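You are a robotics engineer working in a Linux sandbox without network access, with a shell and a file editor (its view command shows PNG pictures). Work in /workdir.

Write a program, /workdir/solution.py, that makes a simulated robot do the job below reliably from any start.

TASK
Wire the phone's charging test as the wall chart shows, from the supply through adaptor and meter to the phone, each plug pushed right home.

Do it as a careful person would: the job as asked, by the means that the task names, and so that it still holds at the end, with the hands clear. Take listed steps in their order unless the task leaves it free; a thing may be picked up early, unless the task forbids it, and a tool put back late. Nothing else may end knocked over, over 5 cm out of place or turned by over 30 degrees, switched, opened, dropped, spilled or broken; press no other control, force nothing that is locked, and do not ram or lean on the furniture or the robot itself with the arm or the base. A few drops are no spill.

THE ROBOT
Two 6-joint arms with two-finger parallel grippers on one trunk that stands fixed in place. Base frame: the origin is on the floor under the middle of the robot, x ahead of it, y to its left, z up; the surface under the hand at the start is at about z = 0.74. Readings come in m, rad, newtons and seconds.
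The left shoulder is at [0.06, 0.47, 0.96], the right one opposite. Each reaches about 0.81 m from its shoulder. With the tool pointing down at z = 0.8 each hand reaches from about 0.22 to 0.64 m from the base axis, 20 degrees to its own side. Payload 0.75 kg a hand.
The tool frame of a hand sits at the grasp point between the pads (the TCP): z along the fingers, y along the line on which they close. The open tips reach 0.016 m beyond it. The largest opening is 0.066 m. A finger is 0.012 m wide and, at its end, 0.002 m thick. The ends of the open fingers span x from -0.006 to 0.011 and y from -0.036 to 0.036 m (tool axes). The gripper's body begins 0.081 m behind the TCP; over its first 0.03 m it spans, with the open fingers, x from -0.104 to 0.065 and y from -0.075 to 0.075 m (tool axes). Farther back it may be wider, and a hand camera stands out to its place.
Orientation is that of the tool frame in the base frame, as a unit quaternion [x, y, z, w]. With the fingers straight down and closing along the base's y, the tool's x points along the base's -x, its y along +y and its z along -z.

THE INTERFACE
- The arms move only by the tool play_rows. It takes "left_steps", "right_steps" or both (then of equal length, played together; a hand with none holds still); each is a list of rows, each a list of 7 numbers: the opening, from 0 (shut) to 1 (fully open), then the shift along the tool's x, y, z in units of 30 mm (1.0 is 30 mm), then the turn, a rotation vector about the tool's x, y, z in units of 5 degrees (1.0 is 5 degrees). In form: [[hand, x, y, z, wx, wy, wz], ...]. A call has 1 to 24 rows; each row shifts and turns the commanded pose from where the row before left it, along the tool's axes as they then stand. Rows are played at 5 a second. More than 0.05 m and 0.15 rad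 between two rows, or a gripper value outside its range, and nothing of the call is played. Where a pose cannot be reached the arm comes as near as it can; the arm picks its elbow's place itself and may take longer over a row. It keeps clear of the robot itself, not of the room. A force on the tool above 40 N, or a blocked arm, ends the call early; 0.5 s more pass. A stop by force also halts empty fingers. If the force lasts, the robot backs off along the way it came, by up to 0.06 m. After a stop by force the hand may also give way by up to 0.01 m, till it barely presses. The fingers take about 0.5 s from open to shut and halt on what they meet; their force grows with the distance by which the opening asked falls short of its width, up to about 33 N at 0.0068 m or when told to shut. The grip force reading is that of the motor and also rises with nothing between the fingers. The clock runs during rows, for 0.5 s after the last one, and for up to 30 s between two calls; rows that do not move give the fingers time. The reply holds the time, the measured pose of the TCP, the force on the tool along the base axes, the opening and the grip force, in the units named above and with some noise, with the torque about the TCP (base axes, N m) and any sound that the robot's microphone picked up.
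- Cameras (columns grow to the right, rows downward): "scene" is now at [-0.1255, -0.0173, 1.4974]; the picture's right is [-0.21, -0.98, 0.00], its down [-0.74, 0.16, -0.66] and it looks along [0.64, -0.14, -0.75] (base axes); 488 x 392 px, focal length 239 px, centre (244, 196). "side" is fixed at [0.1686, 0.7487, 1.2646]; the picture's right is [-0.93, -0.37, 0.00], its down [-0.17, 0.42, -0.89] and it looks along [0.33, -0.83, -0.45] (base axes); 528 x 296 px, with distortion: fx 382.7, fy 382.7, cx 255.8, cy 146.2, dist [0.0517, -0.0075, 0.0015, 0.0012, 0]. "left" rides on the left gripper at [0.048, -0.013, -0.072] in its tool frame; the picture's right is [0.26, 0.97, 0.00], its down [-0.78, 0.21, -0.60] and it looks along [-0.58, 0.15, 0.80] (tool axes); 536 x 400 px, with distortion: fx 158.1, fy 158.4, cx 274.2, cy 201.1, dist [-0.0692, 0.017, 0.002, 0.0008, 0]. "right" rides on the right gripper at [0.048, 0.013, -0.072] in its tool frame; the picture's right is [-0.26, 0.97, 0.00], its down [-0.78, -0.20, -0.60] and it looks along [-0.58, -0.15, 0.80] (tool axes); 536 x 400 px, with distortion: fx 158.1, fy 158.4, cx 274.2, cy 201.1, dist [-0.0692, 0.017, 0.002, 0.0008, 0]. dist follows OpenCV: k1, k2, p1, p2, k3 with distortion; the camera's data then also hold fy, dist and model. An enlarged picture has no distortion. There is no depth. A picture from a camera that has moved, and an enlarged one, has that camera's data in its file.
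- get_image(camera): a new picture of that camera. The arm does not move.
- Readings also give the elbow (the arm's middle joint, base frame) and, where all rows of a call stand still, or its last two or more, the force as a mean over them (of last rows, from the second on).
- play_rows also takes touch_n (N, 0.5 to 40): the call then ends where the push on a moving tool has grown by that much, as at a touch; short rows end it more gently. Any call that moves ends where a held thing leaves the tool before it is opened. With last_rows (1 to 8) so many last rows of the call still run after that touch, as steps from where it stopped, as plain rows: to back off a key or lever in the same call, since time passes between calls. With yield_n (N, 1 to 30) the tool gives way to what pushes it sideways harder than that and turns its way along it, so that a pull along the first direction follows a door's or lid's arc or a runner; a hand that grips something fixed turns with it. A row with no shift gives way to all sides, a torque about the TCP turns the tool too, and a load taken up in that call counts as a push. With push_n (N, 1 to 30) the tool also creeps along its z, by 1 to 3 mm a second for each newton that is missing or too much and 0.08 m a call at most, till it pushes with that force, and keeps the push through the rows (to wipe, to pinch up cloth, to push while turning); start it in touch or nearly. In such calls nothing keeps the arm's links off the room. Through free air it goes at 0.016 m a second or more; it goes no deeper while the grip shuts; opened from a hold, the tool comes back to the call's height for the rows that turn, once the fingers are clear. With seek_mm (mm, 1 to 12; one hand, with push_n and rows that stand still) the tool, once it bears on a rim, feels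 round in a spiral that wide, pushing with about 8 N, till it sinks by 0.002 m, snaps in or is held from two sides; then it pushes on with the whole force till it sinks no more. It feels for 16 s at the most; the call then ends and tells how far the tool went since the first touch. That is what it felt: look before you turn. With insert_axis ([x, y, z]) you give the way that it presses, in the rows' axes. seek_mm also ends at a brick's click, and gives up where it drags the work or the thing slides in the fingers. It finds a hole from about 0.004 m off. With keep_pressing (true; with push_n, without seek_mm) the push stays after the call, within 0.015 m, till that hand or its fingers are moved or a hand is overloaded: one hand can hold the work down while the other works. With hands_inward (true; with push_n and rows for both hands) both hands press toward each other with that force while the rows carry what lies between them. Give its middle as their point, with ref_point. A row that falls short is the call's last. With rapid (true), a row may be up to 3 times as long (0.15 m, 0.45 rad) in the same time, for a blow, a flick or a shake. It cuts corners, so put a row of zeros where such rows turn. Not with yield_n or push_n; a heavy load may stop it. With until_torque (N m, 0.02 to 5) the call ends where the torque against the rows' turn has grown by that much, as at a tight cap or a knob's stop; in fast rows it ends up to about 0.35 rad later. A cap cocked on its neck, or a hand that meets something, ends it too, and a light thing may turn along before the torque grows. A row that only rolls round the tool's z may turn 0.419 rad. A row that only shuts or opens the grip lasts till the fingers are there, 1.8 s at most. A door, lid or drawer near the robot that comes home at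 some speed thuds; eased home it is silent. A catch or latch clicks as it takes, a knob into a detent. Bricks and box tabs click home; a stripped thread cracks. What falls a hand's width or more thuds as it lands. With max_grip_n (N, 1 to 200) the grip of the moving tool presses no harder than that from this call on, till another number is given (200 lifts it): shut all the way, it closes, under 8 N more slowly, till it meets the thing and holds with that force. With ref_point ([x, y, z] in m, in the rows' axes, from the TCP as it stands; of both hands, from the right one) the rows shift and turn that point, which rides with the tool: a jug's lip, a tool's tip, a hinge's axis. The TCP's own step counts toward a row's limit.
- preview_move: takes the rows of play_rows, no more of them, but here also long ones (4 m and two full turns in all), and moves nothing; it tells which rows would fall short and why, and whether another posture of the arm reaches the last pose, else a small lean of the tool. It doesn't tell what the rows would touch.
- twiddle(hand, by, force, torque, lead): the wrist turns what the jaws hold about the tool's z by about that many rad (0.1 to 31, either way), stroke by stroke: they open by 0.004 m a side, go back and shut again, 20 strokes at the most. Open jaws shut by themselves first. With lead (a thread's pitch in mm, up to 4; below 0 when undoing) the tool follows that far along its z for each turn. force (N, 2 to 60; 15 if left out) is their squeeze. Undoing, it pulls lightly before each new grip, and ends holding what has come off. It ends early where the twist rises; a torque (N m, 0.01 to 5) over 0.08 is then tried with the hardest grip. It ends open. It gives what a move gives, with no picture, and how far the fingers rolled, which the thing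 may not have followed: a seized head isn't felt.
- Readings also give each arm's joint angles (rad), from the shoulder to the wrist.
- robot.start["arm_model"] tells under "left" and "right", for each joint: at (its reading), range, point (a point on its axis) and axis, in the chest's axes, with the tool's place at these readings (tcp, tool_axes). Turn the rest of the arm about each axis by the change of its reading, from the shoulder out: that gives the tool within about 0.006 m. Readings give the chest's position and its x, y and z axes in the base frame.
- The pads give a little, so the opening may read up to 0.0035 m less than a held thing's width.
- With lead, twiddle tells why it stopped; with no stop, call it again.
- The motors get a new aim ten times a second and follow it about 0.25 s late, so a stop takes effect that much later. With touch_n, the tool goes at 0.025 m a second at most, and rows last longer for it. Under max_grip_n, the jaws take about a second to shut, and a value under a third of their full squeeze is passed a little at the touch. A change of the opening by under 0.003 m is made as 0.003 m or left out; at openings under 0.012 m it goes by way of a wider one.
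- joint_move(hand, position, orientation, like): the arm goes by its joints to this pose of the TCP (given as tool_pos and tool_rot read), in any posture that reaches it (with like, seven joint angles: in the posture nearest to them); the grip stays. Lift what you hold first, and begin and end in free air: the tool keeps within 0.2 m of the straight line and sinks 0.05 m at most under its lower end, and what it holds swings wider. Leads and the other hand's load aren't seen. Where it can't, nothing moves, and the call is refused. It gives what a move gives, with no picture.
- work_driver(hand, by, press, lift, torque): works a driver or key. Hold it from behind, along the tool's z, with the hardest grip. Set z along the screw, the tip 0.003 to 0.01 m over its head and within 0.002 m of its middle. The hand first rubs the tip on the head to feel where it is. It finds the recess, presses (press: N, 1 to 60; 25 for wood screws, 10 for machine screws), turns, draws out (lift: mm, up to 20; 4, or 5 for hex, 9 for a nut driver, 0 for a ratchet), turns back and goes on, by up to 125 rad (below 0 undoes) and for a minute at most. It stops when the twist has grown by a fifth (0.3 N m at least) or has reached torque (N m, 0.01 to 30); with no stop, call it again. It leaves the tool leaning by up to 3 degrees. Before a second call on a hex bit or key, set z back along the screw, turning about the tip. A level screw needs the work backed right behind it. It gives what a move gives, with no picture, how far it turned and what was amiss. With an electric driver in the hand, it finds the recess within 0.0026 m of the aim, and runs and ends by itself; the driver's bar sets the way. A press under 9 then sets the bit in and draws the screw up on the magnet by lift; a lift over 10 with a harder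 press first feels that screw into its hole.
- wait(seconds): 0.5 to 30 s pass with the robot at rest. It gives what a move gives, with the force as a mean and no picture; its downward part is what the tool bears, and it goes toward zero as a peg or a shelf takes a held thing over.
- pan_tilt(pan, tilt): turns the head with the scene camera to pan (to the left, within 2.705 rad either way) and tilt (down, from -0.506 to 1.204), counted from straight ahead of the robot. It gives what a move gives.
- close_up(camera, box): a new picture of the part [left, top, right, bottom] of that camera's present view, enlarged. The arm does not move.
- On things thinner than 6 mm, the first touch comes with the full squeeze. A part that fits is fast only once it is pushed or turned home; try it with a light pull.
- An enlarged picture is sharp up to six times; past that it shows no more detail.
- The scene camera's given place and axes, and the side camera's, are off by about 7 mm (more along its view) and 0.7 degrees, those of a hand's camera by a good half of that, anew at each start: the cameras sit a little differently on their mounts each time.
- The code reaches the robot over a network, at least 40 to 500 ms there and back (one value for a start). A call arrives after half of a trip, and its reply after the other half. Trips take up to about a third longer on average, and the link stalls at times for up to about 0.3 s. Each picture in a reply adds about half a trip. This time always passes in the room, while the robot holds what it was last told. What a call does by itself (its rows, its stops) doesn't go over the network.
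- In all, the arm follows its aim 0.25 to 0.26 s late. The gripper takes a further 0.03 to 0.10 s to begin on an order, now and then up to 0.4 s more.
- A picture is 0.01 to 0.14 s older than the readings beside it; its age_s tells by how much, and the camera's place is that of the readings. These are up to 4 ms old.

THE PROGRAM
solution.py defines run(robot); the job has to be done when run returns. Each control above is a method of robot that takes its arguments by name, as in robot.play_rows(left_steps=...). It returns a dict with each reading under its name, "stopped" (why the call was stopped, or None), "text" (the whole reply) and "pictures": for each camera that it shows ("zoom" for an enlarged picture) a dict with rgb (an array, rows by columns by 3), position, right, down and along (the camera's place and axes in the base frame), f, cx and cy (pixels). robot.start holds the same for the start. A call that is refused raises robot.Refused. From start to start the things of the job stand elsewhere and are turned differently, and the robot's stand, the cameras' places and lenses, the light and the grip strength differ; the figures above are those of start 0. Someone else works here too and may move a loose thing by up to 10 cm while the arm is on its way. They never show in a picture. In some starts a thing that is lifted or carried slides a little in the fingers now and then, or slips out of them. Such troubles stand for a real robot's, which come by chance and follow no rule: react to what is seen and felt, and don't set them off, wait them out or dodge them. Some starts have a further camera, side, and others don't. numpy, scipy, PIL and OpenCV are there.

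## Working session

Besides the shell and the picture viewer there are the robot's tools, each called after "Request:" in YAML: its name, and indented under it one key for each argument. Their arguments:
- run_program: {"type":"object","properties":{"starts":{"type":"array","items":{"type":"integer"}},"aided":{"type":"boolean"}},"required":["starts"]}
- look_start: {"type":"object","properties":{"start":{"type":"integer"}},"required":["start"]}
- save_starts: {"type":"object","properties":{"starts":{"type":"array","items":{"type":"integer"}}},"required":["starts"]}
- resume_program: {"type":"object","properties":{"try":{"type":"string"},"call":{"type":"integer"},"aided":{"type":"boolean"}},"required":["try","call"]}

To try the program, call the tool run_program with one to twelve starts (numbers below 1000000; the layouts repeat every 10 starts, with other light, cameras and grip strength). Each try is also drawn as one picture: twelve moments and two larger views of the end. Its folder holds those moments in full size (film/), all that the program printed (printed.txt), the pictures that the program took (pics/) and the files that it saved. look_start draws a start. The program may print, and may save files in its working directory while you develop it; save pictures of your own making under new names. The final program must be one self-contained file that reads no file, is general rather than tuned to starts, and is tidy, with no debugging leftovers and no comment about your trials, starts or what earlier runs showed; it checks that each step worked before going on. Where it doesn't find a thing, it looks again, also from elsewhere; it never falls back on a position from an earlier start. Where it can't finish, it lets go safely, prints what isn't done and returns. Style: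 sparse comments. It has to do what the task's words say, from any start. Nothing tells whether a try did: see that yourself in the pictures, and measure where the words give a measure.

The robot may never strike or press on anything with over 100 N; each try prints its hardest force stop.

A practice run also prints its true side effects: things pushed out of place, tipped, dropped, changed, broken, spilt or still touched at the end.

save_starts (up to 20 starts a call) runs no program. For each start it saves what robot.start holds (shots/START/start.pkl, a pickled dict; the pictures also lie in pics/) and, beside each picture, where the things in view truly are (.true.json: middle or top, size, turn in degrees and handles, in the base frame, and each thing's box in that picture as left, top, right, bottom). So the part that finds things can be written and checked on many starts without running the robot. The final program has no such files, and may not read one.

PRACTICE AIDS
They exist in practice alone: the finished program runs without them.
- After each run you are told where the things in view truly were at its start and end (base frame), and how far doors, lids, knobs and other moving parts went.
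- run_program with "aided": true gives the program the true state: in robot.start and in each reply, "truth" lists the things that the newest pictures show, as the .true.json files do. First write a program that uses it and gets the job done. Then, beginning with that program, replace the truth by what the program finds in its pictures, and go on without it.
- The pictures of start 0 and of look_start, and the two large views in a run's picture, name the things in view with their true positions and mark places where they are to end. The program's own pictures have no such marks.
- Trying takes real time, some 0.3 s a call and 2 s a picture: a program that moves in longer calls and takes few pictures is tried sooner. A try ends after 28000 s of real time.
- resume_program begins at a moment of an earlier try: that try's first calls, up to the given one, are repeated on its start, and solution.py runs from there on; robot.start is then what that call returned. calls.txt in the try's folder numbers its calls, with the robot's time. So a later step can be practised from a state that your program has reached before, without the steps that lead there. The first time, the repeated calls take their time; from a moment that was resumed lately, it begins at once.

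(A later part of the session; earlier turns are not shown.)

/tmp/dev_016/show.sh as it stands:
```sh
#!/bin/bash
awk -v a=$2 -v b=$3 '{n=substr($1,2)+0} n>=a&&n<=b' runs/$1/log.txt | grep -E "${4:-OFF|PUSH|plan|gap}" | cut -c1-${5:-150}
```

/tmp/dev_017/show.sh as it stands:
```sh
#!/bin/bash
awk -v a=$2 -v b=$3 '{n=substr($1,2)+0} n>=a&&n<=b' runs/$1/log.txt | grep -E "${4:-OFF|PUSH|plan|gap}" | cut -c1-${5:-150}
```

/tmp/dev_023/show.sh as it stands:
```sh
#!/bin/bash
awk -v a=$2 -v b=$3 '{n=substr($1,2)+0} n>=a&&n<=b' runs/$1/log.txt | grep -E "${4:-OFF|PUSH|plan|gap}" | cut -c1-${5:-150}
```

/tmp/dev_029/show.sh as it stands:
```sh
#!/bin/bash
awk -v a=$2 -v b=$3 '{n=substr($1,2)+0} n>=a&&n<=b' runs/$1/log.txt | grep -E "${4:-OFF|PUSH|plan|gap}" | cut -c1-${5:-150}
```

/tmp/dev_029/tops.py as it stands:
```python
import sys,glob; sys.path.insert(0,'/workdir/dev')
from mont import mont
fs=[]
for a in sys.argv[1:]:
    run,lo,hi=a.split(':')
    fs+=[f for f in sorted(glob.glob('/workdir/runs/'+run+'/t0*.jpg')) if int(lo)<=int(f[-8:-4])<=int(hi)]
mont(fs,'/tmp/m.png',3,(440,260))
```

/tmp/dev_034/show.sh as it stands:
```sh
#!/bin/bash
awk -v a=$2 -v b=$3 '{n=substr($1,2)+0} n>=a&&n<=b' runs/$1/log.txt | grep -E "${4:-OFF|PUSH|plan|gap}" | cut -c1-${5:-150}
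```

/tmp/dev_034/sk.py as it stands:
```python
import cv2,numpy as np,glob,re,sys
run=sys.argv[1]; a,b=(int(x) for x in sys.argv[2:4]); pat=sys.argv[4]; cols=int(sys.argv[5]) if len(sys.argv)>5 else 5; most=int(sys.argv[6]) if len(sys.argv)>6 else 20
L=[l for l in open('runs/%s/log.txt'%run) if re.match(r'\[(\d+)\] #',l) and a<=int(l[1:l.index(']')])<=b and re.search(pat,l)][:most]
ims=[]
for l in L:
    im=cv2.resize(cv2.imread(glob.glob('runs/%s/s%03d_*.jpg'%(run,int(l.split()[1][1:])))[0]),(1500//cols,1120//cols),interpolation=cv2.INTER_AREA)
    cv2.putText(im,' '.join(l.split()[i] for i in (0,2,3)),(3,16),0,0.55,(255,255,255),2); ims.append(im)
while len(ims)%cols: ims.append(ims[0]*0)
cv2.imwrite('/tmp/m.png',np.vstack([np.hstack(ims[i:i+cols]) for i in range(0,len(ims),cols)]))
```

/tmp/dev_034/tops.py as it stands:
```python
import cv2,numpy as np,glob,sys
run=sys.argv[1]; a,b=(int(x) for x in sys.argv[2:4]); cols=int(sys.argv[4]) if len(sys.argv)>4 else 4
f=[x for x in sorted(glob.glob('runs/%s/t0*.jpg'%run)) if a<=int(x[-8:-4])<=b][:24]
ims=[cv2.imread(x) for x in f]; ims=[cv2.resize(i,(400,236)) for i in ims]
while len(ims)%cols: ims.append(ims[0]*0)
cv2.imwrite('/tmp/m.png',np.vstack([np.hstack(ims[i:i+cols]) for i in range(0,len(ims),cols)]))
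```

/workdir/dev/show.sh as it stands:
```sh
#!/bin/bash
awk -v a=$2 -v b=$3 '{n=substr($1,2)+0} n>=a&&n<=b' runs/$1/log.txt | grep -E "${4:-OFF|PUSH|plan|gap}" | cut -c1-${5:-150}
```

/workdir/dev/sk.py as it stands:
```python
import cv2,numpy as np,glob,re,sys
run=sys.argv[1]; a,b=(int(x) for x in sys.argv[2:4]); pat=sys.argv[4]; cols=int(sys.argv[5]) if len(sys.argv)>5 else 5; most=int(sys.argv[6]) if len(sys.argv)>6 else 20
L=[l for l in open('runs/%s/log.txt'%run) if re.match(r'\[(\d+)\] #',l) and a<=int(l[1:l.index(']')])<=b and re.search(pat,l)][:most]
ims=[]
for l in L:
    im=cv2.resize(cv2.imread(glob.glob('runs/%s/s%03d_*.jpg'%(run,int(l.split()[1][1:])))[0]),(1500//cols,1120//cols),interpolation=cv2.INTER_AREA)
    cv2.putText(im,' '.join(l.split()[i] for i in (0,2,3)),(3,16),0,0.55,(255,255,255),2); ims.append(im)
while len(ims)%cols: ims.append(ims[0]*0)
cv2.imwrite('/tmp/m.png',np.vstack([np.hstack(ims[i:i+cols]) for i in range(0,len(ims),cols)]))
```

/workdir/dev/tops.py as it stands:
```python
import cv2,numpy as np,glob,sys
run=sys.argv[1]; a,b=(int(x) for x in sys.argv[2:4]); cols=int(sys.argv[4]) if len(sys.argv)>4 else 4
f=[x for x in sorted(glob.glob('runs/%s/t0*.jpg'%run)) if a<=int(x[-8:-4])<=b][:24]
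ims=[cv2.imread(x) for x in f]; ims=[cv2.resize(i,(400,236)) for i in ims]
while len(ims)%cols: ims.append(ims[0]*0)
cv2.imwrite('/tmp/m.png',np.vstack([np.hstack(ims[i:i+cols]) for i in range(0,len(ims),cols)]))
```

View /tmp/m.png

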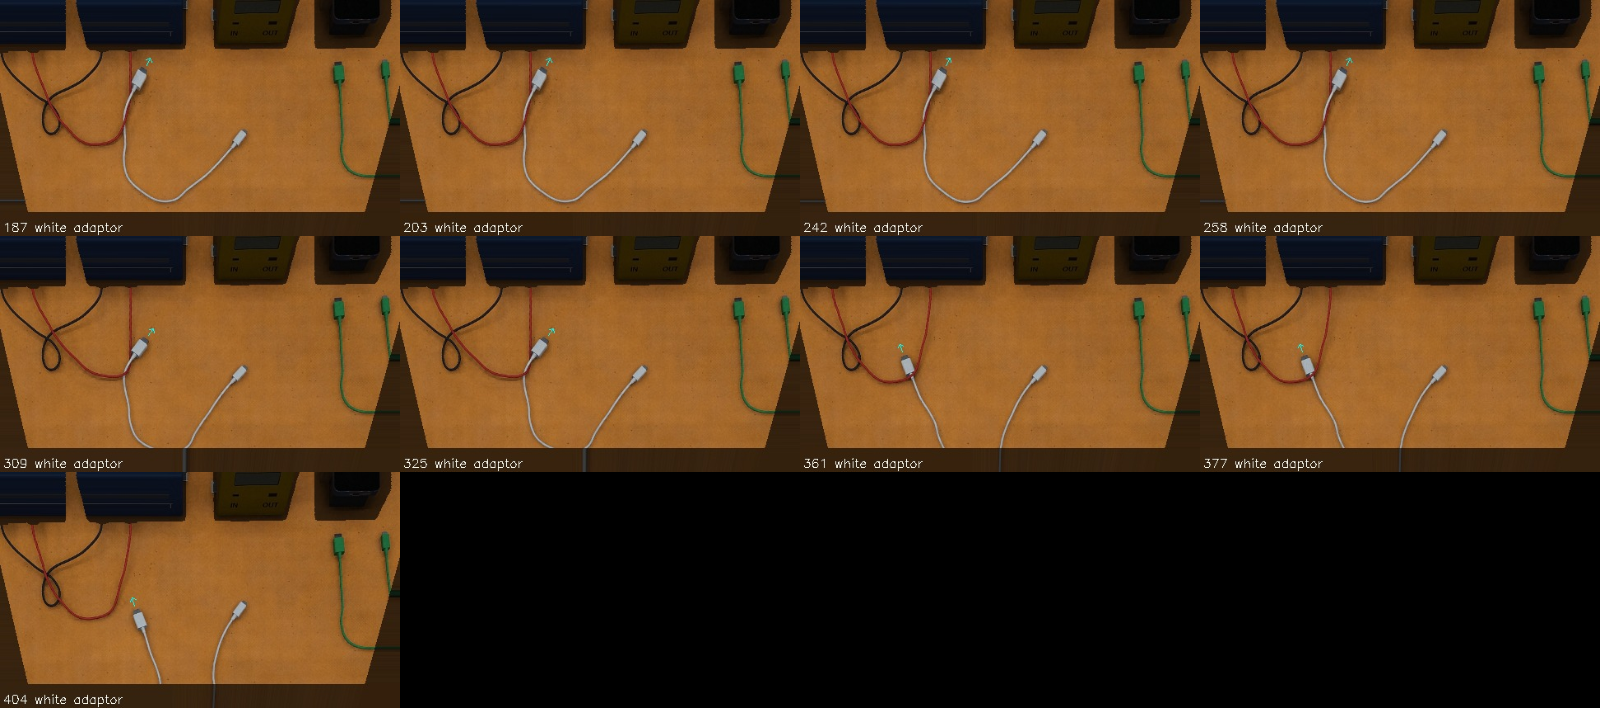

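```bash
cd /workdir && cat dev/p1_geom.py dev/p4_arm.py
```

```text
"""Wires the charging test: supply -> adaptor -> meter -> phone."""
import copy
import re
from collections import namedtuple
from functools import partial
from itertools import product

import cv2
import numpy as np
from scipy.linalg import block_diag
from scipy.spatial import ConvexHull
from scipy.spatial.transform import Rotation

MM = 0.001
DEG = np.pi / 180
X, Y, Z = np.eye(3)


# ---------------------------------------------------------------- poses

def rot(vector):
    return Rotation.from_rotvec(vector).as_matrix()


def rotvec(matrix):
    return Rotation.from_matrix(matrix[:3, :3]).as_rotvec()


def pose(place=(0, 0, 0), axes=np.eye(3)):
    T = np.eye(4)
    T[:3, :3], T[:3, 3] = axes, place
    return T


def inv(T):
    return pose(-T[:3, :3].T @ T[:3, 3], T[:3, :3].T)


def carry(T, points):
    return np.asarray(points) @ T[:3, :3].T + T[:3, 3]


def nudge(step):
    return pose(step[:3], rot(step[3:]))


def rolled(angle):
    return pose(axes=rot(angle * X))


def step_of(T):
    return np.r_[T[:3, 3], rotvec(T)]


def unit(v):
    return v / np.maximum(np.linalg.norm(v, axis=-1, keepdims=True), 1e-12)


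def plane(xs, ys, z):
    return np.stack(np.meshgrid(xs, ys, [z], indexing="ij"), -1)[:, :, 0]


def spread(mm, deg, frame=np.eye(4)):
    """Square root of the covariance of a pose that may shift along and turn about the axes of frame."""
    R, p = frame[:3, :3], frame[:3, 3]
    adjoint = np.block([[R, np.cross(p, R.T).T], [np.zeros((3, 3)), R]])
    return adjoint * np.r_[np.ones(3) * mm * MM, np.ones(3) * deg * DEG]


# ---------------------------------------------------------------- pictures

def tone(rgb):
    return np.log(np.asarray(rgb, np.float32) + 12)


class View:
    def __init__(self, picture):
        self.rgb = np.ascontiguousarray(picture["rgb"])
        self.size = np.array(self.rgb.shape[1::-1])
        self.f = np.array([picture["f"], picture.get("fy", picture["f"])])
        self.centre = np.array([picture["cx"], picture["cy"]]) - 0.5
        self.dist = np.array(picture.get("dist", np.zeros(5)), float)
        axes = np.array([picture[k] for k in ("right", "down", "along")]).T
        self.pose = pose(picture["position"], Rotation.from_matrix(axes).as_matrix())
        self.tone = tone(cv2.GaussianBlur(self.rgb.astype(np.float32), (0, 0), 0.7))
        self.hidden, self.likeness = np.zeros(self.rgb.shape[:2], np.uint8), None

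    def pixels(self, points):
        """Points in the camera's frame -> pixels."""
        points = np.asarray(points)
        xy = np.clip(points[..., :2] / np.maximum(points[..., 2:], 1e-3), -8, 8)
        if self.dist.any():
            k1, k2, p1, p2, k3 = self.dist
            x, y = xy[..., 0], xy[..., 1]
            r2 = x * x + y * y
            k = 1 + r2 * (k1 + r2 * (k2 + r2 * k3))
            xy = np.stack([x * k + 2 * p1 * x * y + p2 * (r2 + 2 * x * x),
                           y * k + p1 * (r2 + 2 * y * y) + 2 * p2 * x * y], -1)
        return xy * self.f + self.centre

    def sees(self, uv, margin=3):
        inside = np.all((uv >= margin) & (uv <= self.size - 1 - margin), axis=-1)
        at = np.clip(np.round(uv).astype(int), 0, self.size - 1)
        return inside & (self.hidden[at[..., 1], at[..., 0]] == 0)

    def covered_by(self, points, margin=0.0):
        """The pixels of a convex body, given by its corners in the camera's frame."""
        hull = cv2.convexHull(np.round(self.pixels(points)).astype(np.int32))
        mask = cv2.fillConvexPoly(np.zeros_like(self.hidden), hull, 1)
        return cv2.polylines(mask, [hull], True, 1, max(1, int(2 * margin * self.f[0])))

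    def hide(self, points, margin):
        self.hidden |= self.covered_by(points, margin)


def sample(image, uv):
    flat = np.asarray(uv, np.float32).reshape(-1, 2)
    rows = -(-len(flat) // 1024)
    grid = np.resize(flat, (rows, 1024, 2))
    out = cv2.remap(image, grid, None, cv2.INTER_LINEAR, borderMode=cv2.BORDER_REPLICATE)
    return out.reshape(rows * 1024, -1)[:len(flat)].reshape(np.shape(uv)[:-1] + image.shape[2:])


# ---------------------------------------------------------------- the arms

class Setback(Exception):
    """A step has not worked."""


class Crossed(Setback):
    """Another lead's cord lies where the fingers would close."""

    def __init__(self, colour):
        super().__init__("the %s cord is in the way" % colour)
        self.colour = colour


class Link:
    """Passes calls on to the robot and notes the sounds of plugs that snap in or pop out."""

    def __init__(self, robot):
        self.robot, self.start, self.snapped, self.popped = robot, robot.start, False, False

    def __getattr__(self, name):
        def call(**arguments):
            try:
                reply = getattr(self.robot, name)(**arguments)
            except self.robot.Refused as refusal:
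                raise Setback("%s is refused: %s" % (name, refusal))
            for sound in re.findall("snap|pop", " ".join(re.findall("heard.*", reply["text"]))):
                self.snapped, self.popped = sound == "snap", self.popped or sound == "pop"
            return reply
        return call


def tool_axes(pitch, yaw=0.0):
    """Fingers down, then leaning forward by pitch and turned by yaw."""
    return rot(yaw * Z) @ rot(-pitch * Y) @ np.diag([-1.0, 1.0, -1.0])


def shifted(T, shift):
    return pose(T[:3, 3] + shift, T[:3, :3])


class Arm:
    """Moves in joint space and allows for the sag and the friction of each joint."""

    JOINTS = [0, 1, 3, 4, 5, 6]
    SAG = np.array([0, -16, -5, 0, 0, 0]) / 1000
    FRICTION = np.array([3.2, 15.5, 8, 3, 4, 4]) / 1000
    STIFFNESS = np.array([80, 240, 280, 45, 70, 30.0])
    FULL = 0.066

    def __init__(self, robot, side):
        self.robot, self.side, self.sign = robot, side, 1 if side == "left" else -1
        model, chest = robot.start["arm_model"][side], np.array(robot.start["chest position"])
        self.zero, self.limits = np.array(model["at"])[self.JOINTS], np.array(model["range"])[self.JOINTS]
        self.points, self.axes = np.array(model["point"])[self.JOINTS] + chest, unit(np.array(model["axis"])[self.JOINTS])
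        self.tool = pose(model["tcp"] + chest, Rotation.from_matrix(np.array(model["tool_axes"]).T).as_matrix())
        self.q = self.aim = np.array(robot.start[side + "_joint angles"])[self.JOINTS]
        self.command, self.way, self.sag = self.forward(self.q)[0], np.zeros(6), self.SAG
        self.opening = self.gap = robot.start[side + "_opening"]
        self.rest = self.solve(pose((0.25, 0.55 * self.sign, 1.1), tool_axes(0)), (-0.4, -0.5, 2, 0, 1.6, -0.4))
        self.force, self.stop = np.zeros(3), None

    def forward(self, q):
        """Tool pose and Jacobian."""
        R, p, points, axes = np.eye(3), np.zeros(3), [], []
        for turn, axis, point in zip(rot(self.axes * (q - self.zero)[:, None]), self.axes, self.points):
            points.append(R @ point + p)
            axes.append(R @ axis)
            R, p = R @ turn, p + R @ (point - turn @ point)
        T = pose(p, R) @ self.tool
        return T, np.vstack([np.cross(axes, T[:3, 3] - points).T, np.transpose(axes)])

    def solve(self, goal, q, strict=True):
        """Joint angles near q for a tool pose; None if it is out of reach."""
        q = np.array(q, float)
        for _ in range(60):
            T, J = self.forward(q)
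            miss = np.r_[goal[:3, 3] - T[:3, 3], rotvec(goal @ inv(T))]
            if np.abs(miss).max() < 2e-6:
                return q
            step = np.linalg.solve(J.T @ J + 1e-6 * np.eye(6), J.T @ miss)
            q = np.clip(q + step * min(1, 0.4 / np.abs(step).max()), *(self.limits + (0.03, -0.03)).T)
        return None if strict and np.abs(miss).max() > 5e-4 else q

    def postures(self, goal):
        """The joint angles for a tool pose with the wrist bent either way."""
        wrist = goal[:3, 3] - 0.2 * goal[:3, 2] - self.points[1]
        if np.linalg.norm(wrist) > 0.602:
            return []
        turn = -self.sign * np.arctan2(wrist[1], wrist[0])
        for seed in ((turn, 0.5, 1.7, 0, 1, 0), (turn, 0.5, 1.7, 0, -0.5, 0), (turn, 0.5, 1.7, 0, 1, 2),
                     (turn, 0.5, 1.7, 0, 1, -2)):
            q = self.solve(goal, seed)
            if q is not None:
                other = q.copy()
                other[[3, 5]] -= np.pi * np.where(q[[3, 5]] > 0, 1, -1)
                other[4] = -q[4]
                return [k for k in (q, self.solve(goal, other)) if k is not None]
        return []

    @property
    def pose(self):
        return self.forward(self.q)[0]

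    def take(self, reply, expected=None):
        """Takes in the readings; False after a stop. The encoders are coarse: within a step, `expected` is believed."""
        q = np.array(reply[self.side + "_joint angles"])[self.JOINTS]
        if reply["stopped"]:
            self.stop = Setback("the %s arm is stopped: %s" % (self.side, reply["stopped"]))
            axes = Rotation.from_quat(reply[self.side + "_tool_rot"]).as_matrix()
            self.command, expected = pose(reply[self.side + "_tool_pos"], axes), None
            # From a stop until the next joint move, the robot makes up for the sag by itself.
            self.way, self.sag = np.zeros((2, 6))
        self.q = q if expected is None else np.clip(expected, q - 0.0011, q + 0.0011)
        self.aim = self.solve(self.command, self.q, strict=False)
        self.gap, self.force = reply[self.side + "_opening"], np.array(reply[self.side + "_wrist_force"])
        record(self, reply, q, expected)  #dbg
        return not reply["stopped"]

    def jump(self, q):
        """The robot's own joint move, which also makes the commanded pose known again."""
        goal = self.forward(q)[0]
        reply = self.robot.joint_move(hand=self.side, position=goal[:3, 3].tolist(), like=np.insert(q, 2, 0).tolist(),
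                                      orientation=Rotation.from_matrix(goal[:3, :3]).as_quat().tolist())
        self.command, self.way, self.sag = goal, np.zeros(6), self.SAG
        if not self.take(reply):
            raise self.stop

    def set_wrist(self, q):
        """At rest, gives the wrist's joints the angles that they have in q; if need be by way of pointing down."""
        try:
            self.jump(np.r_[self.rest[:3], q[3:]])
        except Setback:
            self.jump(self.rest)
            self.jump(np.r_[self.rest[:3], q[3:]])

    def play(self, aims, expected=None):
        """Sends joint aims as rows. Returns whether they ran through."""
        poses, last = [], self.aim
        for aim in aims:
            step = step_of(inv(self.forward(last)[0]) @ self.forward(aim)[0])
            count = int(max(np.linalg.norm(step[:3]) / 0.04, np.linalg.norm(step[3:]) / 0.12)) + 1
            poses += [self.forward(last + (aim - last) * (k + 1) / count)[0] for k in range(count)]
            last = aim
        for first in range(0, len(poses), 24):
            rows, command = [], self.command
            for T in poses[first:first + 24]:
                step = step_of(inv(command) @ T)
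                rows.append([min(self.opening / self.FULL, 1.0), *(step[:3] / 0.03).tolist(), *(step[3:] / (5 * DEG)).tolist()])
                command = T
            reply = self.robot.play_rows(**{self.side + "_steps": rows})
            self.command = command
            if not self.take(reply, expected):
                return False
        return True

    def follow(self, postures, pace=0.025):
        """Goes through the postures, `pace` m a row, and eases into the last."""
        aims, q, way = [], self.q, self.way
        for number, goal in enumerate(postures, 1):
            change = goal - q
            way = np.where(np.abs(change) > 0.0003, np.sign(change), way)
            length = np.linalg.norm(self.forward(goal)[0][:3, 3] - self.forward(q)[0][:3, 3])
            count = int(max(length / pace, np.abs(change).max() / (5 * pace))) + 1
            shares = np.arange(1, count + 1) / count
            if number == len(postures) and length > 3 * MM:
                shares = np.sin(np.pi / 2 * np.arange(1, count + 3) / (count + 2.6)) / np.sin(np.pi / 2 * (count + 2) / (count + 2.6))
            aims += [q + change * share + self.sag + way * self.FRICTION for share in shares]
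            q = goal
        if not self.play(aims, q):
            raise self.stop
        self.way = way
        if np.abs(self.q - q).max() < 0.08:
            self.sag = np.clip(self.aim - self.q - way * self.FRICTION, -0.08, 0.08)
        elif self.pose[2, 3] < TABLE + 0.2:
            # Unless something holds it, the robot has stopped short of its own trunk, and counts on from there.
            if np.linalg.norm(self.force) < 15:
                self.aim = self.q + self.sag
                self.command = self.forward(self.aim)[0]
            raise Setback("the %s arm falls short" % self.side)

    def posture_for(self, goal, near=None):
        q = self.solve(goal, self.q if near is None else near)
        if q is None:
            raise Setback("out of the %s hand's reach" % self.side)
        return q

    def line(self, *goals):
        """Postures along straight lines through the goals."""
        postures, T, q = [], self.pose, self.q
        for goal in goals:
            shift, turn = goal[:3, 3] - T[:3, 3], rotvec(goal @ inv(T))
            count = int(max(np.linalg.norm(shift) / 0.03, np.linalg.norm(turn) / 0.15)) + 1
            for share in np.arange(1, count + 1) / count:
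                q = self.posture_for(pose(T[:3, 3] + share * shift, rot(share * turn) @ T[:3, :3]), q)
                postures.append(q)
            T = goal
        return postures

    def sweep(self, q, *places):
        """Postures that take the tool by way of these places to posture q, the wrist's joints turning evenly."""
        corners = np.array([self.pose[:3, 3], *places, self.forward(q)[0][:3, 3]])
        along = np.r_[0, np.cumsum(np.linalg.norm(np.diff(corners, axis=0), axis=1) + 1e-6)]
        count = int(max(along[-1] / 0.03, np.abs(q - self.q).max() / 0.15)) + 1
        postures = []
        for share in np.arange(1, count + 1) / count:
            place = [np.interp(share * along[-1], along, column) for column in corners.T]
            posture = self.q + (q - self.q) * share
            for _ in range(8):
                T, J = self.forward(posture)
                posture[:3] += np.linalg.solve(J[:3, :3].T @ J[:3, :3] + 1e-4 * np.eye(3), J[:3, :3].T @ (place - T[:3, 3]))
            postures.append(posture)
        return postures

    def go(self, *goals, pace=0.02):
        self.follow(self.line(*goals), pace)

    def arrive(self, goal, direction, pace=0.006):
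        """Reaches goal with every joint last moving as it does when the tool goes on in this direction."""
        q = self.posture_for(goal)
        rate = np.linalg.solve(self.forward(q)[1], np.r_[direction, 0, 0, 0])
        way = np.sign(rate)
        if np.all(way * (q - self.q) > np.where(way == self.way, 0, 2 * self.FRICTION)):
            self.follow([q], pace)
        else:
            self.follow([q - way * np.maximum(np.abs(rate) * 8 * MM, 1.5 * self.FRICTION), q], pace)

    def pressing(self, goal, force, point, way):
        """The joint aims with which the tool, at goal, presses with a force (base axes) at a point of the tool."""
        q = self.posture_for(goal)
        torques = self.forward(q)[1].T @ np.r_[force, np.cross(goal[:3, :3] @ point, force)]
        return q + self.sag + way * self.FRICTION + torques / self.STIFFNESS

    def ease_to(self, *aims, rows=3):
        stops = [self.aim, *aims]
        return self.play([a + (b - a) * (k + 1) / rows for a, b in zip(stops, aims) for k in range(rows)])

    def relax(self, way=0):
        """Takes the pressure off, but for what the joints' friction holds against this way of theirs."""
        self.ease_to(self.q + self.sag + 0.7 * way * self.FRICTION)
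        self.way = np.zeros(6)

    def settle(self, *goals):
        """Goes down through the goals until something holds the tool up, and takes the pressure off."""
        sag = self.sag
        for goal in goals:
            self.go(goal, pace=0.006)
            note("settle", (self.pose[2, 3] - goal[2, 3]) / MM, self.force)  #dbg
            if self.pose[2, 3] > goal[2, 3] + 1.5 * MM:
                break
        self.sag = sag
        self.relax()

    def grip(self, opening):
        self.opening = opening
        for _ in range(3):
            if self.play([self.aim] * 4, self.q):
                break
```

```bash
cd /workdir && dev/show.sh 038_start50 173 202 'plan|sight|held|device|WIDER|OFF|SETBACK|gap' 200 | head -30; echo; dev/show.sh 038_start54 182 240 'plan|PUSH|OFF|SETBACK|gap|seated|heard' 200 | head -50
```

```text
[175] plan left 40/0 1 [0.92 0.85 1.40 0.37 0.30 -0.60] [0.99 0.88 1.22 -0.86 0.84 1.42]
[179] #86 sight (0.945 121) [-14.2 4.1 -14.0] [-0.6 -1.4 -4.1] []
[182] #87 sight (0.925 121) [-4.4 -7.6 1.6] [-0.01 -0.88 -0.69] []
[184] #88 sight (0.889 130) [-1.00 -2.15 -0.17] [0.98 -0.20 -0.19] []
[187] gap 9.8 [0.30 -1.60 0.20]
[189] #89 held (0.86 112) [-0.157 0.023 0.308] [-0.794 0.141 -0.029]
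[192] #90 held (0.848 110) [0.330 0.002 -0.156] [0.030 0.038 -0.236]
[192] WIDER (0.191 210) -43.9 (0.226 237) -41.2
[192] #91 device (0.191 210) [-6.3 -2.0 -9.2] [0.34 2.54 0.44] (0.0176 34)
[201] SETBACK the adaptor is not seen from the hand

[182] #79 seated (0.915 99) 0.979 [-0.97 0.05 0.07] (0.738 296)
[184] plan left 40/15 0.337 [0.63 0.59 2.05 -1.76 0.39 2.28] [0.61 0.56 1.91 -1.31 0.42 1.84]
[196] gap 9.9 [-0.70 1.10 -0.10]
[200] OFF [-43.1 2.6 70.6] [3.40 -1.57 3.01] [0.8 1.2 -6.4]
[203] OFF [-18.0 -5.1 1.3] [-0.44 2.89 -0.69] [-6.0 4.5 3.4]
[205] OFF [-2.46 -1.37 0.24] [-0.294 -0.038 -0.466] [-5.5 3.9 4.3]
[207] OFF [-3.8 -0.3 -0.1] [-0.217 0.029 -0.256] [-6.4 5.1 3.8]
[209] OFF [3.8 0.9 0.6] [0.374 -0.058 0.145] [-7.4 2.4 1.2]
[209] PUSH 8
[211] OFF [7.8 0.5 -0.4] [0.317 -0.296 0.096] [-14.0 4.3 2.4]
[211] PUSH 11
[213] OFF [14.9 0.2 -0.5] [0.380 -0.080 0.121] [-17.9 4.6 4.1]
[213] PUSH 14
[215] OFF [16.2 -0.0 -0.6] [-0.021 -0.237 0.512] [-24.0 3.5 5.6]
[215] PUSH 17
[217] OFF [16.9 -0.1 -0.6] [-0.225 -0.228 0.551] [-24.9 3.7 4.3]
[217] PUSH 13
[224] #104 seated (0.864 99) 0.999 [-5.3 -0.0 -0.0] (0.701 343)
[226] plan left 35/0 0.118 [0.62 0.53 1.96 -1.25 0.36 1.80] [0.59 0.56 1.89 -1.17 0.35 1.69]
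[237] SETBACK the test plug is not where it was
[238] #107 seated (0.874 99) 0.999 [-5.1 0.1 -0.1] (0.701 343)
[240] plan left 45/0 0.0497 [0.67 0.55 2.04 1.30 -0.48 -0.72] [0.64 0.58 1.98 1.33 -0.45 -0.78]
```

```bash
cd /workdir && python3 dev/sk.py 038_start50 189 192 'held|device' 3 6
```

```text
(no output)
```

View /tmp/m.png

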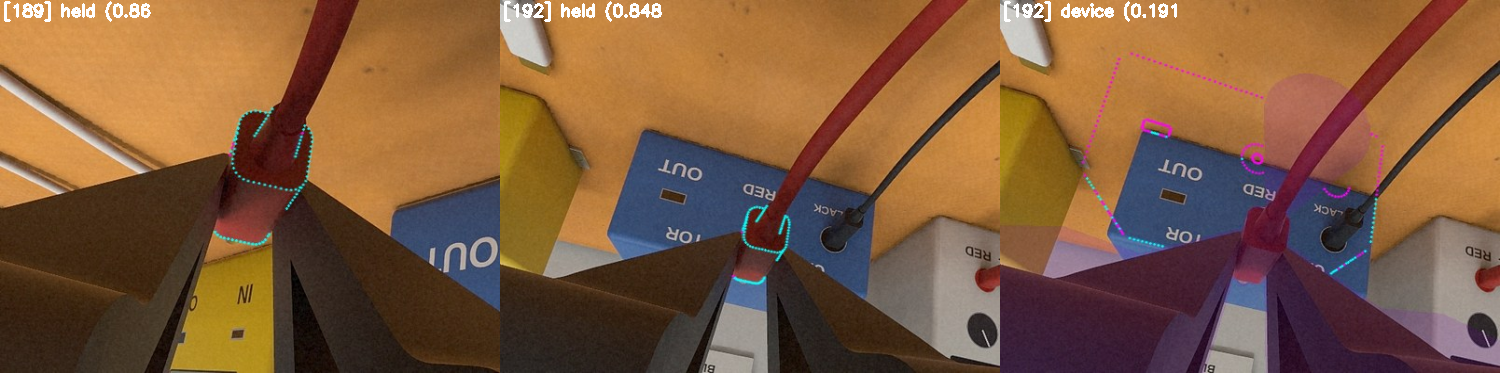

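```bash
cd /workdir && cat dev/p2_fit.py dev/p5_see.py
```

```text
# ---------------------------------------------------------------- fitting outlines to pictures

COARSE = (12, 8, 5, 3, 2, 1.5)


class Edges:
    """Points on outlines. Going across one (along `across`) the tone changes by `first`,
    and `width` farther on by `second`; with neither given, any change will do."""

    FIELDS = ("at", "along", "across", "width", "first", "second", "tag")

    def __init__(self, *values):
        self.__dict__.update(zip(self.FIELDS, values))

    def __add__(self, other):
        return Edges(*(np.concatenate([getattr(self, k), getattr(other, k)]) for k in self.FIELDS))

    def __getitem__(self, keep):
        return Edges(*(getattr(self, k)[keep] for k in self.FIELDS))

    def __len__(self):
        return len(self.at)

    def moved(self, T):
        R = T[:3, :3].T
        return Edges(carry(T, self.at), self.along @ R, self.across @ R, self.width, self.first, self.second, self.tag)


def edges(at, along, across, colours=None, width=0.0, tag=""):
    n = len(at)
    steps = np.zeros((2, 3))
    if colours:
        steps[:len(colours) - 1] = np.diff(tone(colours), axis=0)
    return Edges(at, *(np.broadcast_to(v, (n, 3)) for v in (along, across)), np.full(n, width),
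                 np.tile(steps[0], (n, 1)), np.tile(steps[1], (n, 1)), np.full(n, tag, "U12"))


def line(a, b, across, colours=None, width=0.0, tag="", gap=2 * MM):
    a, b = np.array(a, float), np.array(b, float)
    n = max(3, int(np.linalg.norm(b - a) / gap))
    return edges(a + np.outer((np.arange(n) + 0.5) / n, b - a), unit(b - a), across, colours, width, tag)


def circle(centre, radius, colours, width=0.0, tag="", n=28):
    angle = (np.arange(n) + 0.5) * 2 * np.pi / n
    out = np.outer(np.cos(angle), Y) + np.outer(np.sin(angle), Z)
    return edges(centre + radius * out, np.cross(X, out), out, colours, width, tag)


def frame_of(centre, wide, high, colours, width=0.0, tag="", corner=0.6 * MM, gap=2 * MM):
    sides = []
    for out, reach, run, half in ((Y, wide, Z, high), (-Y, wide, Z, high), (Z, high, Y, wide), (-Z, high, Y, wide)):
        middle, end = centre + out * reach / 2, run * (half / 2 - corner)
        sides.append(line(middle - end, middle + end, out, colours, width, tag, gap))
    return sum(sides[1:], sides[0])


def lay(view, shape):
    """Pixel, picture normal and half band width of each edge point (camera frame)."""
    uv = view.pixels(shape.at)
    run = unit(view.pixels(shape.at + 1e-4 * shape.along) - uv)
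    normal = np.stack([run[:, 1], -run[:, 0]], 1)
    scale = np.sum((view.pixels(shape.at + 1e-4 * shape.across) - uv) * normal, 1) / 1e-4
    return uv, normal * np.where(scale < 0, -1, 1)[:, None], np.abs(scale) * shape.width / 2


def likeness(shape, first, second, half):
    """Filter response and its quality (0 to 1) for the tone changes found at the two borders of each edge."""
    banded, blur = shape.second.any(-1)[:, None], np.exp(-half ** 2 / 1.2)[:, None]
    a = (shape.first + blur * shape.second)[:, None]
    b = (banded * (shape.second + blur * shape.first))[:, None]
    expected = np.sqrt(np.sum(a * a + b * b, -1))
    found = np.sqrt(np.sum(first * first, -1) + banded * np.sum(second * second, -1))
    response = np.where(expected > 0, np.sum(a * first + b * second, -1) / np.maximum(expected, 1e-6), found)
    cosine = np.clip(response / np.maximum(found, 1e-6), 0, 1)
    return response, np.tanh(np.maximum(response, 0) / (0.08 + 0.18 * expected)) * cosine ** 4


def measure(view, shape, reach):
    """Finds each edge point along its normal, within about `reach` pixels."""
    uv, normal, half = lay(view, shape)
    span = int(np.ceil(2.5 * reach)) + 2
    offsets = np.arange(-span, span + 1.0)
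    run = np.stack([-normal[:, 1], normal[:, 0]], 1)

    def change(shift):
        at = uv[:, None] + (offsets + shift[:, None])[..., None] * normal[:, None]
        return sum(k * sample(view.tone, at + d * normal[:, None] + s * run[:, None])
                   for d, k in ((-2, -1), (-1, -1), (1, 1), (2, 1)) for s in (-1.3, 0, 1.3)) / 6

    response, quality = likeness(shape, change(-half), change(half), half)
    front = shape.tag == "front"
    if front.any():
        # A plug's front has the plug's even tone on its inner side, which lettering and rims beyond it have not.
        near, far = (sample(view.tone, uv[front, None] + (offsets[:, None] - d) * normal[front, None]) for d in (2.5, 7))
        quality[front] *= np.exp(-np.sum((near - far) ** 2, -1) / 0.3)
    before, here, after = response[:, :-2], response[:, 1:-1], response[:, 2:]
    where = offsets[1:-1] + 0.5 * (before - after) / np.minimum(before - 2 * here + after, -1e-6)
    peak = (here > before) & (here >= after)
    merit = peak * quality[:, 1:-1] * np.sqrt(np.maximum(here, 0)) * np.exp(-0.5 * np.minimum((where / reach) ** 2, 50))
    best = np.arange(len(uv)), merit.argmax(1)
    found = uv + np.clip(where[best], -span, span)[:, None] * normal
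    return found, normal, quality[:, 1:-1][best] * peak[best] * view.sees(found)


class Fit:
    """Pose of a thing in the camera's frame, with the support that it has in the pictures.
    The columns of `doubt` are the ways in which pose and (from the seventh row on) size may be off."""

    def __init__(self, views, thing, start, doubt, reaches=(8, 5, 3, 2, 1.5), seed=None):
        def placed(state, part):
            step = doubt @ state
            return carry(start @ nudge(step[:6]), part.at + thing.stretch(part, step[6:]))

        def misses(state):
            return np.concatenate([np.sum((view.pixels(placed(state, part)) - uv) * normal, 1)
                                   for view, part, uv, normal, _ in found])

        state = np.zeros(doubt.shape[1]) if seed is None else np.array(seed, float)
        for reach in reaches:
            T = start @ nudge((doubt @ state)[:6])
            whole, found = thing.edges(T), []
            for view in views:
                part = whole[view.sees(view.pixels(placed(state, whole)))]
                if len(part):
                    seen = part.moved(T)
                    seen.at = placed(state, part)
                    found.append((view, part, *measure(view, seen, reach)))
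            if not found:
                break
            quality = np.concatenate([f[4] for f in found])
            for _ in range(4):
                miss = misses(state)
                slope = np.stack([misses(state + d) - miss for d in 0.01 * np.eye(len(state))], 1) / 0.01
                weight = quality / (1 + (miss / (0.6 * reach)) ** 2) ** 2 / max(1.0, 0.5 * reach) ** 2
                information = slope.T @ (weight[:, None] * slope) + np.eye(len(state))
                state = state - np.linalg.solve(information, slope.T @ (weight * miss) + state)
        step = doubt @ state
        self.state, self.pose, self.size = state, start @ nudge(step[:6]), step[6:]
        self.drawn = [(f[0], placed(state, f[1])) for f in found]  #dbg
        self.tags = np.concatenate([f[1].tag for f in found]) if found else np.zeros(0, "U12")
        self.agreement = quality * np.exp(-0.5 * (misses(state) / 1.2) ** 2) if found else np.zeros(0)
        self.score, self.merit = self.agreement.sum() - 0.5 * state @ state, np.sum(self.agreement - 0.4)

    def support(self, tag=None):
        """Mean agreement of the points in view, and how many these are."""
        agreement = self.agreement if tag is None else self.agreement[self.tags == tag]
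        return agreement.sum() / max(len(agreement), 1), len(agreement)


def search(views, thing, start, doubt, tries=3, reaches=(6, 4, 3, 2, 1.5)):
    """Fit from the picture shifts at which the shape matches best."""
    view = views[0]
    whole = thing.edges(start)
    part = whole[np.all(np.abs(view.pixels(carry(start, whole.at)) - view.size / 2) < 0.6 * view.size, axis=1)]
    if len(part) < 6:
        return Fit(views, thing, start, doubt, reaches)
    part = part[np.linspace(0, len(part) - 1, min(len(part), 160)).astype(int)]
    uv, normal, half = lay(view, part.moved(start))
    middle = part.at.mean(0)
    slope = np.stack([view.pixels(carry(start @ nudge(0.01 * d[:6]), middle)) for d in doubt.T], 1)
    slope = (slope - view.pixels(carry(start, middle))[:, None]) / 0.01
    scatter = slope @ slope.T + np.eye(2)
    limit = np.minimum(2.6 * np.sqrt(np.diag(scatter)), 150)
    pitch = max(2.0, limit.max() / 25)
    grid = np.stack(np.meshgrid(*(np.arange(-(k // pitch), k // pitch + 1) * pitch for k in limit)), -1)
    shifts = grid.reshape(-1, 2)
    soft = cv2.GaussianBlur(view.tone, (0, 0), 0.6 * pitch)
    at = uv[:, None] + shifts

    def change(shift):
        return (sample(soft, at + ((shift + pitch)[:, None] * normal)[:, None])
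                - sample(soft, at + ((shift - pitch)[:, None] * normal)[:, None]))

    score = np.sum(likeness(part, change(-half), change(half), half / pitch)[1] * view.sees(at), 0)
    score = score * np.exp(-0.02 * np.sum(shifts @ np.linalg.inv(scatter) * shifts, 1))
    score = score.reshape(grid.shape[:2]).astype(np.float32)
    peaks = np.flatnonzero(score >= cv2.dilate(score, np.ones((5, 5), np.uint8)))
    peaks = peaks[np.argsort(-score.ravel()[peaks])[:tries]]
    fits = [Fit(views, thing, start, doubt, reaches, slope.T @ np.linalg.solve(scatter, shifts[k])) for k in peaks]
    return max(fits, key=lambda fit: fit.score)


# ---------------------------------------------------------------- looking

PAINTS = {"mat": [MAT, (115, 66, 22), (62, 35, 12)], "black": [(45, 44, 40), (30, 25, 20)],
          "red": [(176, 48, 36), (100, 24, 16)], "white": [(215, 215, 215), (135, 130, 125)],
          "green": [(50, 140, 70), (34, 100, 56), (16, 50, 22)], "blue": [(55, 100, 180), BLUE],
          "yellow": [(220, 185, 30), YELLOW], "bench": [(67, 120, 92)]}
LEADS = {"black", "red", "white", "green"}
ROLLS = [(roll, 0, 0) for roll in (0, 22, -22, 45, 90)]
HUES = np.array([[0.2, 0.2, 0.2], [1, -1, 0], [0, 1, -1]], np.float32)


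def paint_share(view, paint):
    """For each pixel, how surely it has this colour; the mat sets the white balance."""
    if not view.likeness:
        hues, mat = view.tone @ HUES.T, tone(MAT) @ HUES.T
        on_mat = np.all(np.abs(hues - mat) < (0.6, 0.22, 0.4), -1)
        if on_mat.mean() > 0.03:
            hues = hues + (mat - np.percentile(hues[on_mat], 50, axis=0)).astype(np.float32)
        view.likeness = {name: sum(np.exp(-np.sum((hues - tone(shade) @ HUES.T) ** 2, -1) / 0.1) for shade in shades)
                         for name, shades in PAINTS.items()}
    return view.likeness[paint] / (sum(view.likeness.values()) + 1e-3) * (view.hidden == 0)


class Camera:
    def __init__(self, robot, name, arm=None):
        self.robot, self.name, self.arm = robot, name, arm
        self.wide = View(robot.start["pictures"][name])
        self.mount = inv(arm.pose) @ self.wide.pose if arm else self.wide.pose

    @property
    def pose(self):
        return self.arm.pose @ self.mount if self.arm else self.mount

    def zoom(self, point, half):
        """An enlarged view round a point; `half` is the tangent of half its width."""
        size = self.wide.size
        extent = np.minimum(half * self.wide.f[0] * size / size[0], size / 2)
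        middle = np.clip(self.wide.pixels(carry(inv(self.pose), point)), extent, size - extent)
        reply = self.robot.close_up(camera=self.name, box=np.r_[middle - extent, middle + extent].tolist())
        view = View(reply["pictures"]["zoom"])
        view.pose = self.pose
        return view

    def hide_fingers(self, view):
        for body in Fingers(self.arm.gap).bodies:
            view.hide(carry(inv(self.mount), body), 0.006)
        return view


class Overview:
    """The table from above, pieced together from pictures."""

    CELL = 1.4 * MM

    def __init__(self, views, middle, reach):
        self.views = views
        self.places = plane(*(m + np.arange(-r, r, self.CELL) for m, r in zip(middle, reach)), middle[2])
        self.pixels = [view.pixels(carry(inv(view.pose), self.places)) for view in views]
        inward = [view.sees(uv, 1) * np.minimum(uv, view.size - uv).min(-1) for view, uv in zip(views, self.pixels)]
        self.source, self.seen, self.painted = np.argmax(inward, 0), np.max(inward, 0) > 0, {}

    def paint(self, paint):
        if paint not in self.painted:
            shares = [sample(paint_share(view, paint), uv) for view, uv in zip(self.views, self.pixels)]
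            self.painted[paint] = np.float32(np.choose(self.source, shares) * self.seen)
        return self.painted[paint]

    def others(self, colour):
        return np.float32(sum(self.paint(other) for other in LEADS - {colour}) > 0.7)

    def cells(self, points):
        return ((points - self.places[0, 0]) / self.CELL)[..., 1::-1]

    def read(self, image, points):
        return sample(image, self.cells(points))

    def view_at(self, place):
        return self.views[self.source.flat[np.linalg.norm(self.places - place, axis=-1).argmin()]]

    def matches(self, thing, colour):
        """Level poses of the middle of anything that has this shape and colour, the best first."""
        span, yaws = np.arange(-32, 33) * self.CELL, np.arange(-180, 180, 12) * DEG
        own, bare = (partial(cv2.filter2D, self.paint(paint), -1) for paint in (colour, "mat"))
        scores = [thing.match(*np.moveaxis(plane(span, span, 0) @ rot(yaw * Z), -1, 0)[:2], own, bare) for yaw in yaws]
        best, turn = np.max(scores, 0), yaws[np.argmax(scores, 0)]
        peaks = np.argwhere((best >= cv2.dilate(best, np.ones((thing.spacing,) * 2, np.uint8))) & (best > thing.least_match))
        self.scores = sorted([best[tuple(k)] for k in peaks])[::-1]  #dbg
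        return [pose(self.places[i, j], rot(turn[i, j] * Z)) for i, j in sorted(peaks, key=lambda k: -best[tuple(k)])]

    def trace(self, place, colour, count):
        """Points along a cord, 5 mm apart, going backward from place."""
        share, points = cv2.GaussianBlur(self.paint(colour), (0, 0), 1.2), []

        def fitness(turn):
            ahead = carry(place @ pose(axes=rot(turn * Z)), np.outer(np.arange(2, 15) * -MM, X))
            return self.read(share, ahead).mean() - 0.3 * turn ** 2

        for _ in range(count):
            place = place @ pose(axes=rot(max(np.arange(-24, 25, 3) * DEG, key=fitness) * Z)) @ pose(-5 * MM * X)
            points.append(place[:3, 3])
        return np.array(points)

    def clutter(self, colour, place):
        """How much lies round each spot, apart from the plug at place and the first length of its cord."""
        track = np.vstack([carry(place, 0.012 * X), self.trace(place @ pose(-0.03 * X), colour, 12)])
        own = cv2.polylines(np.zeros(self.seen.shape, np.uint8), [np.int32(self.cells(track))], False, 1, 18)
        return cv2.GaussianBlur(np.where(own, self.others(colour), self.paint("mat") < 0.5), (0, 0), 10)

    def crossing(self, colour, start, end):
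        """About 1 for each straight way that meets another lead, else 0."""
        return self.read(self.others(colour), np.linspace(start, end, 60)).max(0)

    def beside(self, plug, place, colour):
        """The area (square mm) of this colour where the fingers would close on a plug."""
        x, y, _ = np.moveaxis(np.abs(carry(inv(place), self.places) + 12.5 * MM * X), -1, 0)
        return self.paint(colour)[(x < 10 * MM) & (y < plug.width / 2 + 10 * MM)].sum() * (self.CELL / MM) ** 2


def either_way(middle, plug):
    return [middle @ turn @ pose(plug.length / 2 * X) for turn in (np.eye(4), HALF_TURN)]


def find_plug(view, colour, plug, guess, doubt, turns):
    """Fits the plug's outline to its colour, then all its edges to the picture, from each of the turns (degrees)."""
    blot = copy.copy(view)
    blot.tone = np.dstack([cv2.GaussianBlur(paint_share(view, colour), (0, 0), 1.0).astype(np.float32)] * 3)
    fits, doubt = [], block_diag(doubt, plug.size_doubt)
    for turn in turns:
        start = guess @ GRIP_POINT @ pose(axes=rot(np.multiply(turn, DEG))) @ inv(GRIP_POINT)
        rough = search([blot], Blot(plug), start, doubt, 2, (20, 12, 8, 5, 3))
        fits += [Fit([view], plug, rough.pose, doubt, reaches) for reaches in (COARSE, COARSE[2:])]
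        best = max(fits, key=lambda fit: fit.merit)
        if best.support()[0] > 0.84:
            break
    return best


def find_lying(view, colour, plug, middle, doubt):
    """The fit of a plug at a match; it is taken the other way round only if its sleeve clearly shows there."""
    fits = [find_plug(view, colour, plug, inv(view.pose) @ guess, doubt, ROLLS) for guess in either_way(middle, plug)]
    forward, backward = (fit.support()[0] + fit.support("sleeve")[0] for fit in fits)
    return fits[int(backward > forward + 0.3)]


def find_device(view, device, guess, doubt, tries=5, reaches=(6, 4, 3, 2, 1.5)):
    return search([view], device, inv(view.pose) @ guess, doubt, tries, reaches)


def apart(a, b):
    return np.linalg.norm(a[:3, 3] - b[:3, 3])


def heading(T):
    return np.arctan2(T[1, 0], T[0, 0])


def levelled(T, height):
    return pose((T[0, 3], T[1, 3], height), rot(heading(T) * Z))
```

```bash
cd /workdir && python3 dev/tops.py 038_start54 60 150 5 && cp /tmp/m.png /tmp/m1.png && python3 dev/tops.py 038_start64 50 140 5 && cp /tmp/m.png /tmp/m2.png && python3 dev/tops.py 038_start84 50 140 5 && python3 -c "
import cv2,numpy as np
cv2.imwrite('/tmp/m.png',np.vstack([cv2.imread(f) for f in ('/tmp/m1.png','/tmp/m2.png','/tmp/m.png')]))"; for s in 54 64 84; do dev/show.sh 038_start$s 52 150 'plan|beside|SETBACK|gap' 200 | head -16; echo; done
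```

```text
[69] beside red 24.8
[69] plan left 40/0 0.418 [0.92 0.51 2.32 1.10 -0.55 -0.44] [0.81 0.73 1.57 2.04 -0.63 -1.39]
[82] SETBACK the red cord is in the way
[85] plan left shift-black-cord 0.394 [-1.00 0.00 0.00] 0 [0.73 0.49 2.01 -0.06 0.61 0.43] [0.71 0.43 2.13 -0.06 0.55 0.42] [0.368 0.208 0.742] -24 [0.352 0.231 0.742] -24
[94] gap 1 [0.40 -1.30 0.30]
[106] beside white 7.43
[106] plan left 45/0 0.528 [0.78 0.51 2.50 0.31 -0.70 -0.09] [0.83 0.74 1.61 1.84 -0.65 -1.19]
[119] SETBACK the red cord is in the way
[122] plan left shift-black-cord 0.4 [-1.00 0.00 0.00] 0 [0.70 0.44 2.10 -0.06 0.56 0.19] [0.72 0.40 2.20 -0.07 0.51 0.22] [0.358 0.230 0.742] -36 [0.336 0.240 0.742] -36
[131] gap 1.3 [-2.40 2.60 0.20]
[143] beside white 10.6
[143] beside white 10.6
[143] plan left 35/0 2.65 [0.70 0.41 2.49 0.03 -0.40 -0.07] [0.78 0.73 1.52 2.24 -0.63 -1.60]

[58] beside red 20.8
[58] plan left 40/0 0.418 [0.90 0.48 2.32 1.10 -0.48 -0.47] [0.79 0.71 1.57 2.13 -0.60 -1.51]
[69] SETBACK the red cord is in the way
[72] plan left shift-black-cord 0.386 [-1.00 0.00 0.00] 0 [0.71 0.49 1.99 0.01 0.66 0.34] [0.70 0.43 2.12 0.01 0.59 0.32] [0.354 0.204 0.742] -24 [0.334 0.227 0.742] -24
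[83] gap 1.6 [1.40 -2.30 0.30]
[95] beside white 9.48
[95] beside white 9.48
[95] plan left 45/0 2.59 [0.65 0.48 2.52 -0.14 -0.65 0.03] [0.82 0.72 1.62 1.92 -0.61 -1.29]
[108] SETBACK the red cord is in the way
[111] plan left shift-red-cord 0.699 [-1.00 0.00 0.00] 0 [0.73 0.56 1.85 0.01 0.73 -1.94] [0.77 0.66 1.65 0.00 0.83 -1.90] [0.361 0.176 0.742] -156 [0.379 0.135 0.742] -156
[121] gap 2.2 [-5.3 4.5 2.2]
[134] beside white 10.7
[134] plan left 35/0 4.77 [0.64 0.41 2.43 -0.35 -0.32 0.19] [0.77 0.71 1.52 2.34 -0.62 -1.72]
[148] gap 10 [1.20 0.00 0.10]

[56] beside red 21.8
[56] plan left 40/0 0.415 [0.89 0.47 2.33 1.05 -0.47 -0.44] [0.79 0.70 1.59 2.13 -0.58 -1.51]
[67] SETBACK the red cord is in the way
[70] plan left shift-black-cord 0.384 [-1.00 0.00 0.00] 0 [0.70 0.48 2.00 0.02 0.65 0.31] [0.68 0.43 2.11 0.02 0.59 0.29] [0.351 0.205 0.742] -24 [0.334 0.228 0.742] -24
[80] gap 1.4 [-0.90 0.30 0.30]
[92] beside white 9.15
[92] beside white 9.15
[92] plan left 45/0 2.57 [0.66 0.47 2.52 -0.09 -0.65 0.03] [0.81 0.71 1.63 1.91 -0.59 -1.28]
[105] SETBACK the red cord is in the way
[108] plan left shift-red-cord 0.648 [-1.00 0.00 0.00] 0 [0.73 0.55 1.86 0.02 0.72 -1.96] [0.77 0.65 1.67 0.02 0.82 -1.92] [0.356 0.177 0.742] -156 [0.375 0.136 0.742] -156
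[118] gap 2 [-1.00 0.70 0.20]
[130] beside white 10.9
[130] plan left 35/0 4.76 [0.62 0.41 2.42 -0.43 -0.32 0.24] [0.76 0.70 1.53 2.35 -0.60 -1.73]
[142] gap 9.9 [2.50 -3.00 -0.80]
```

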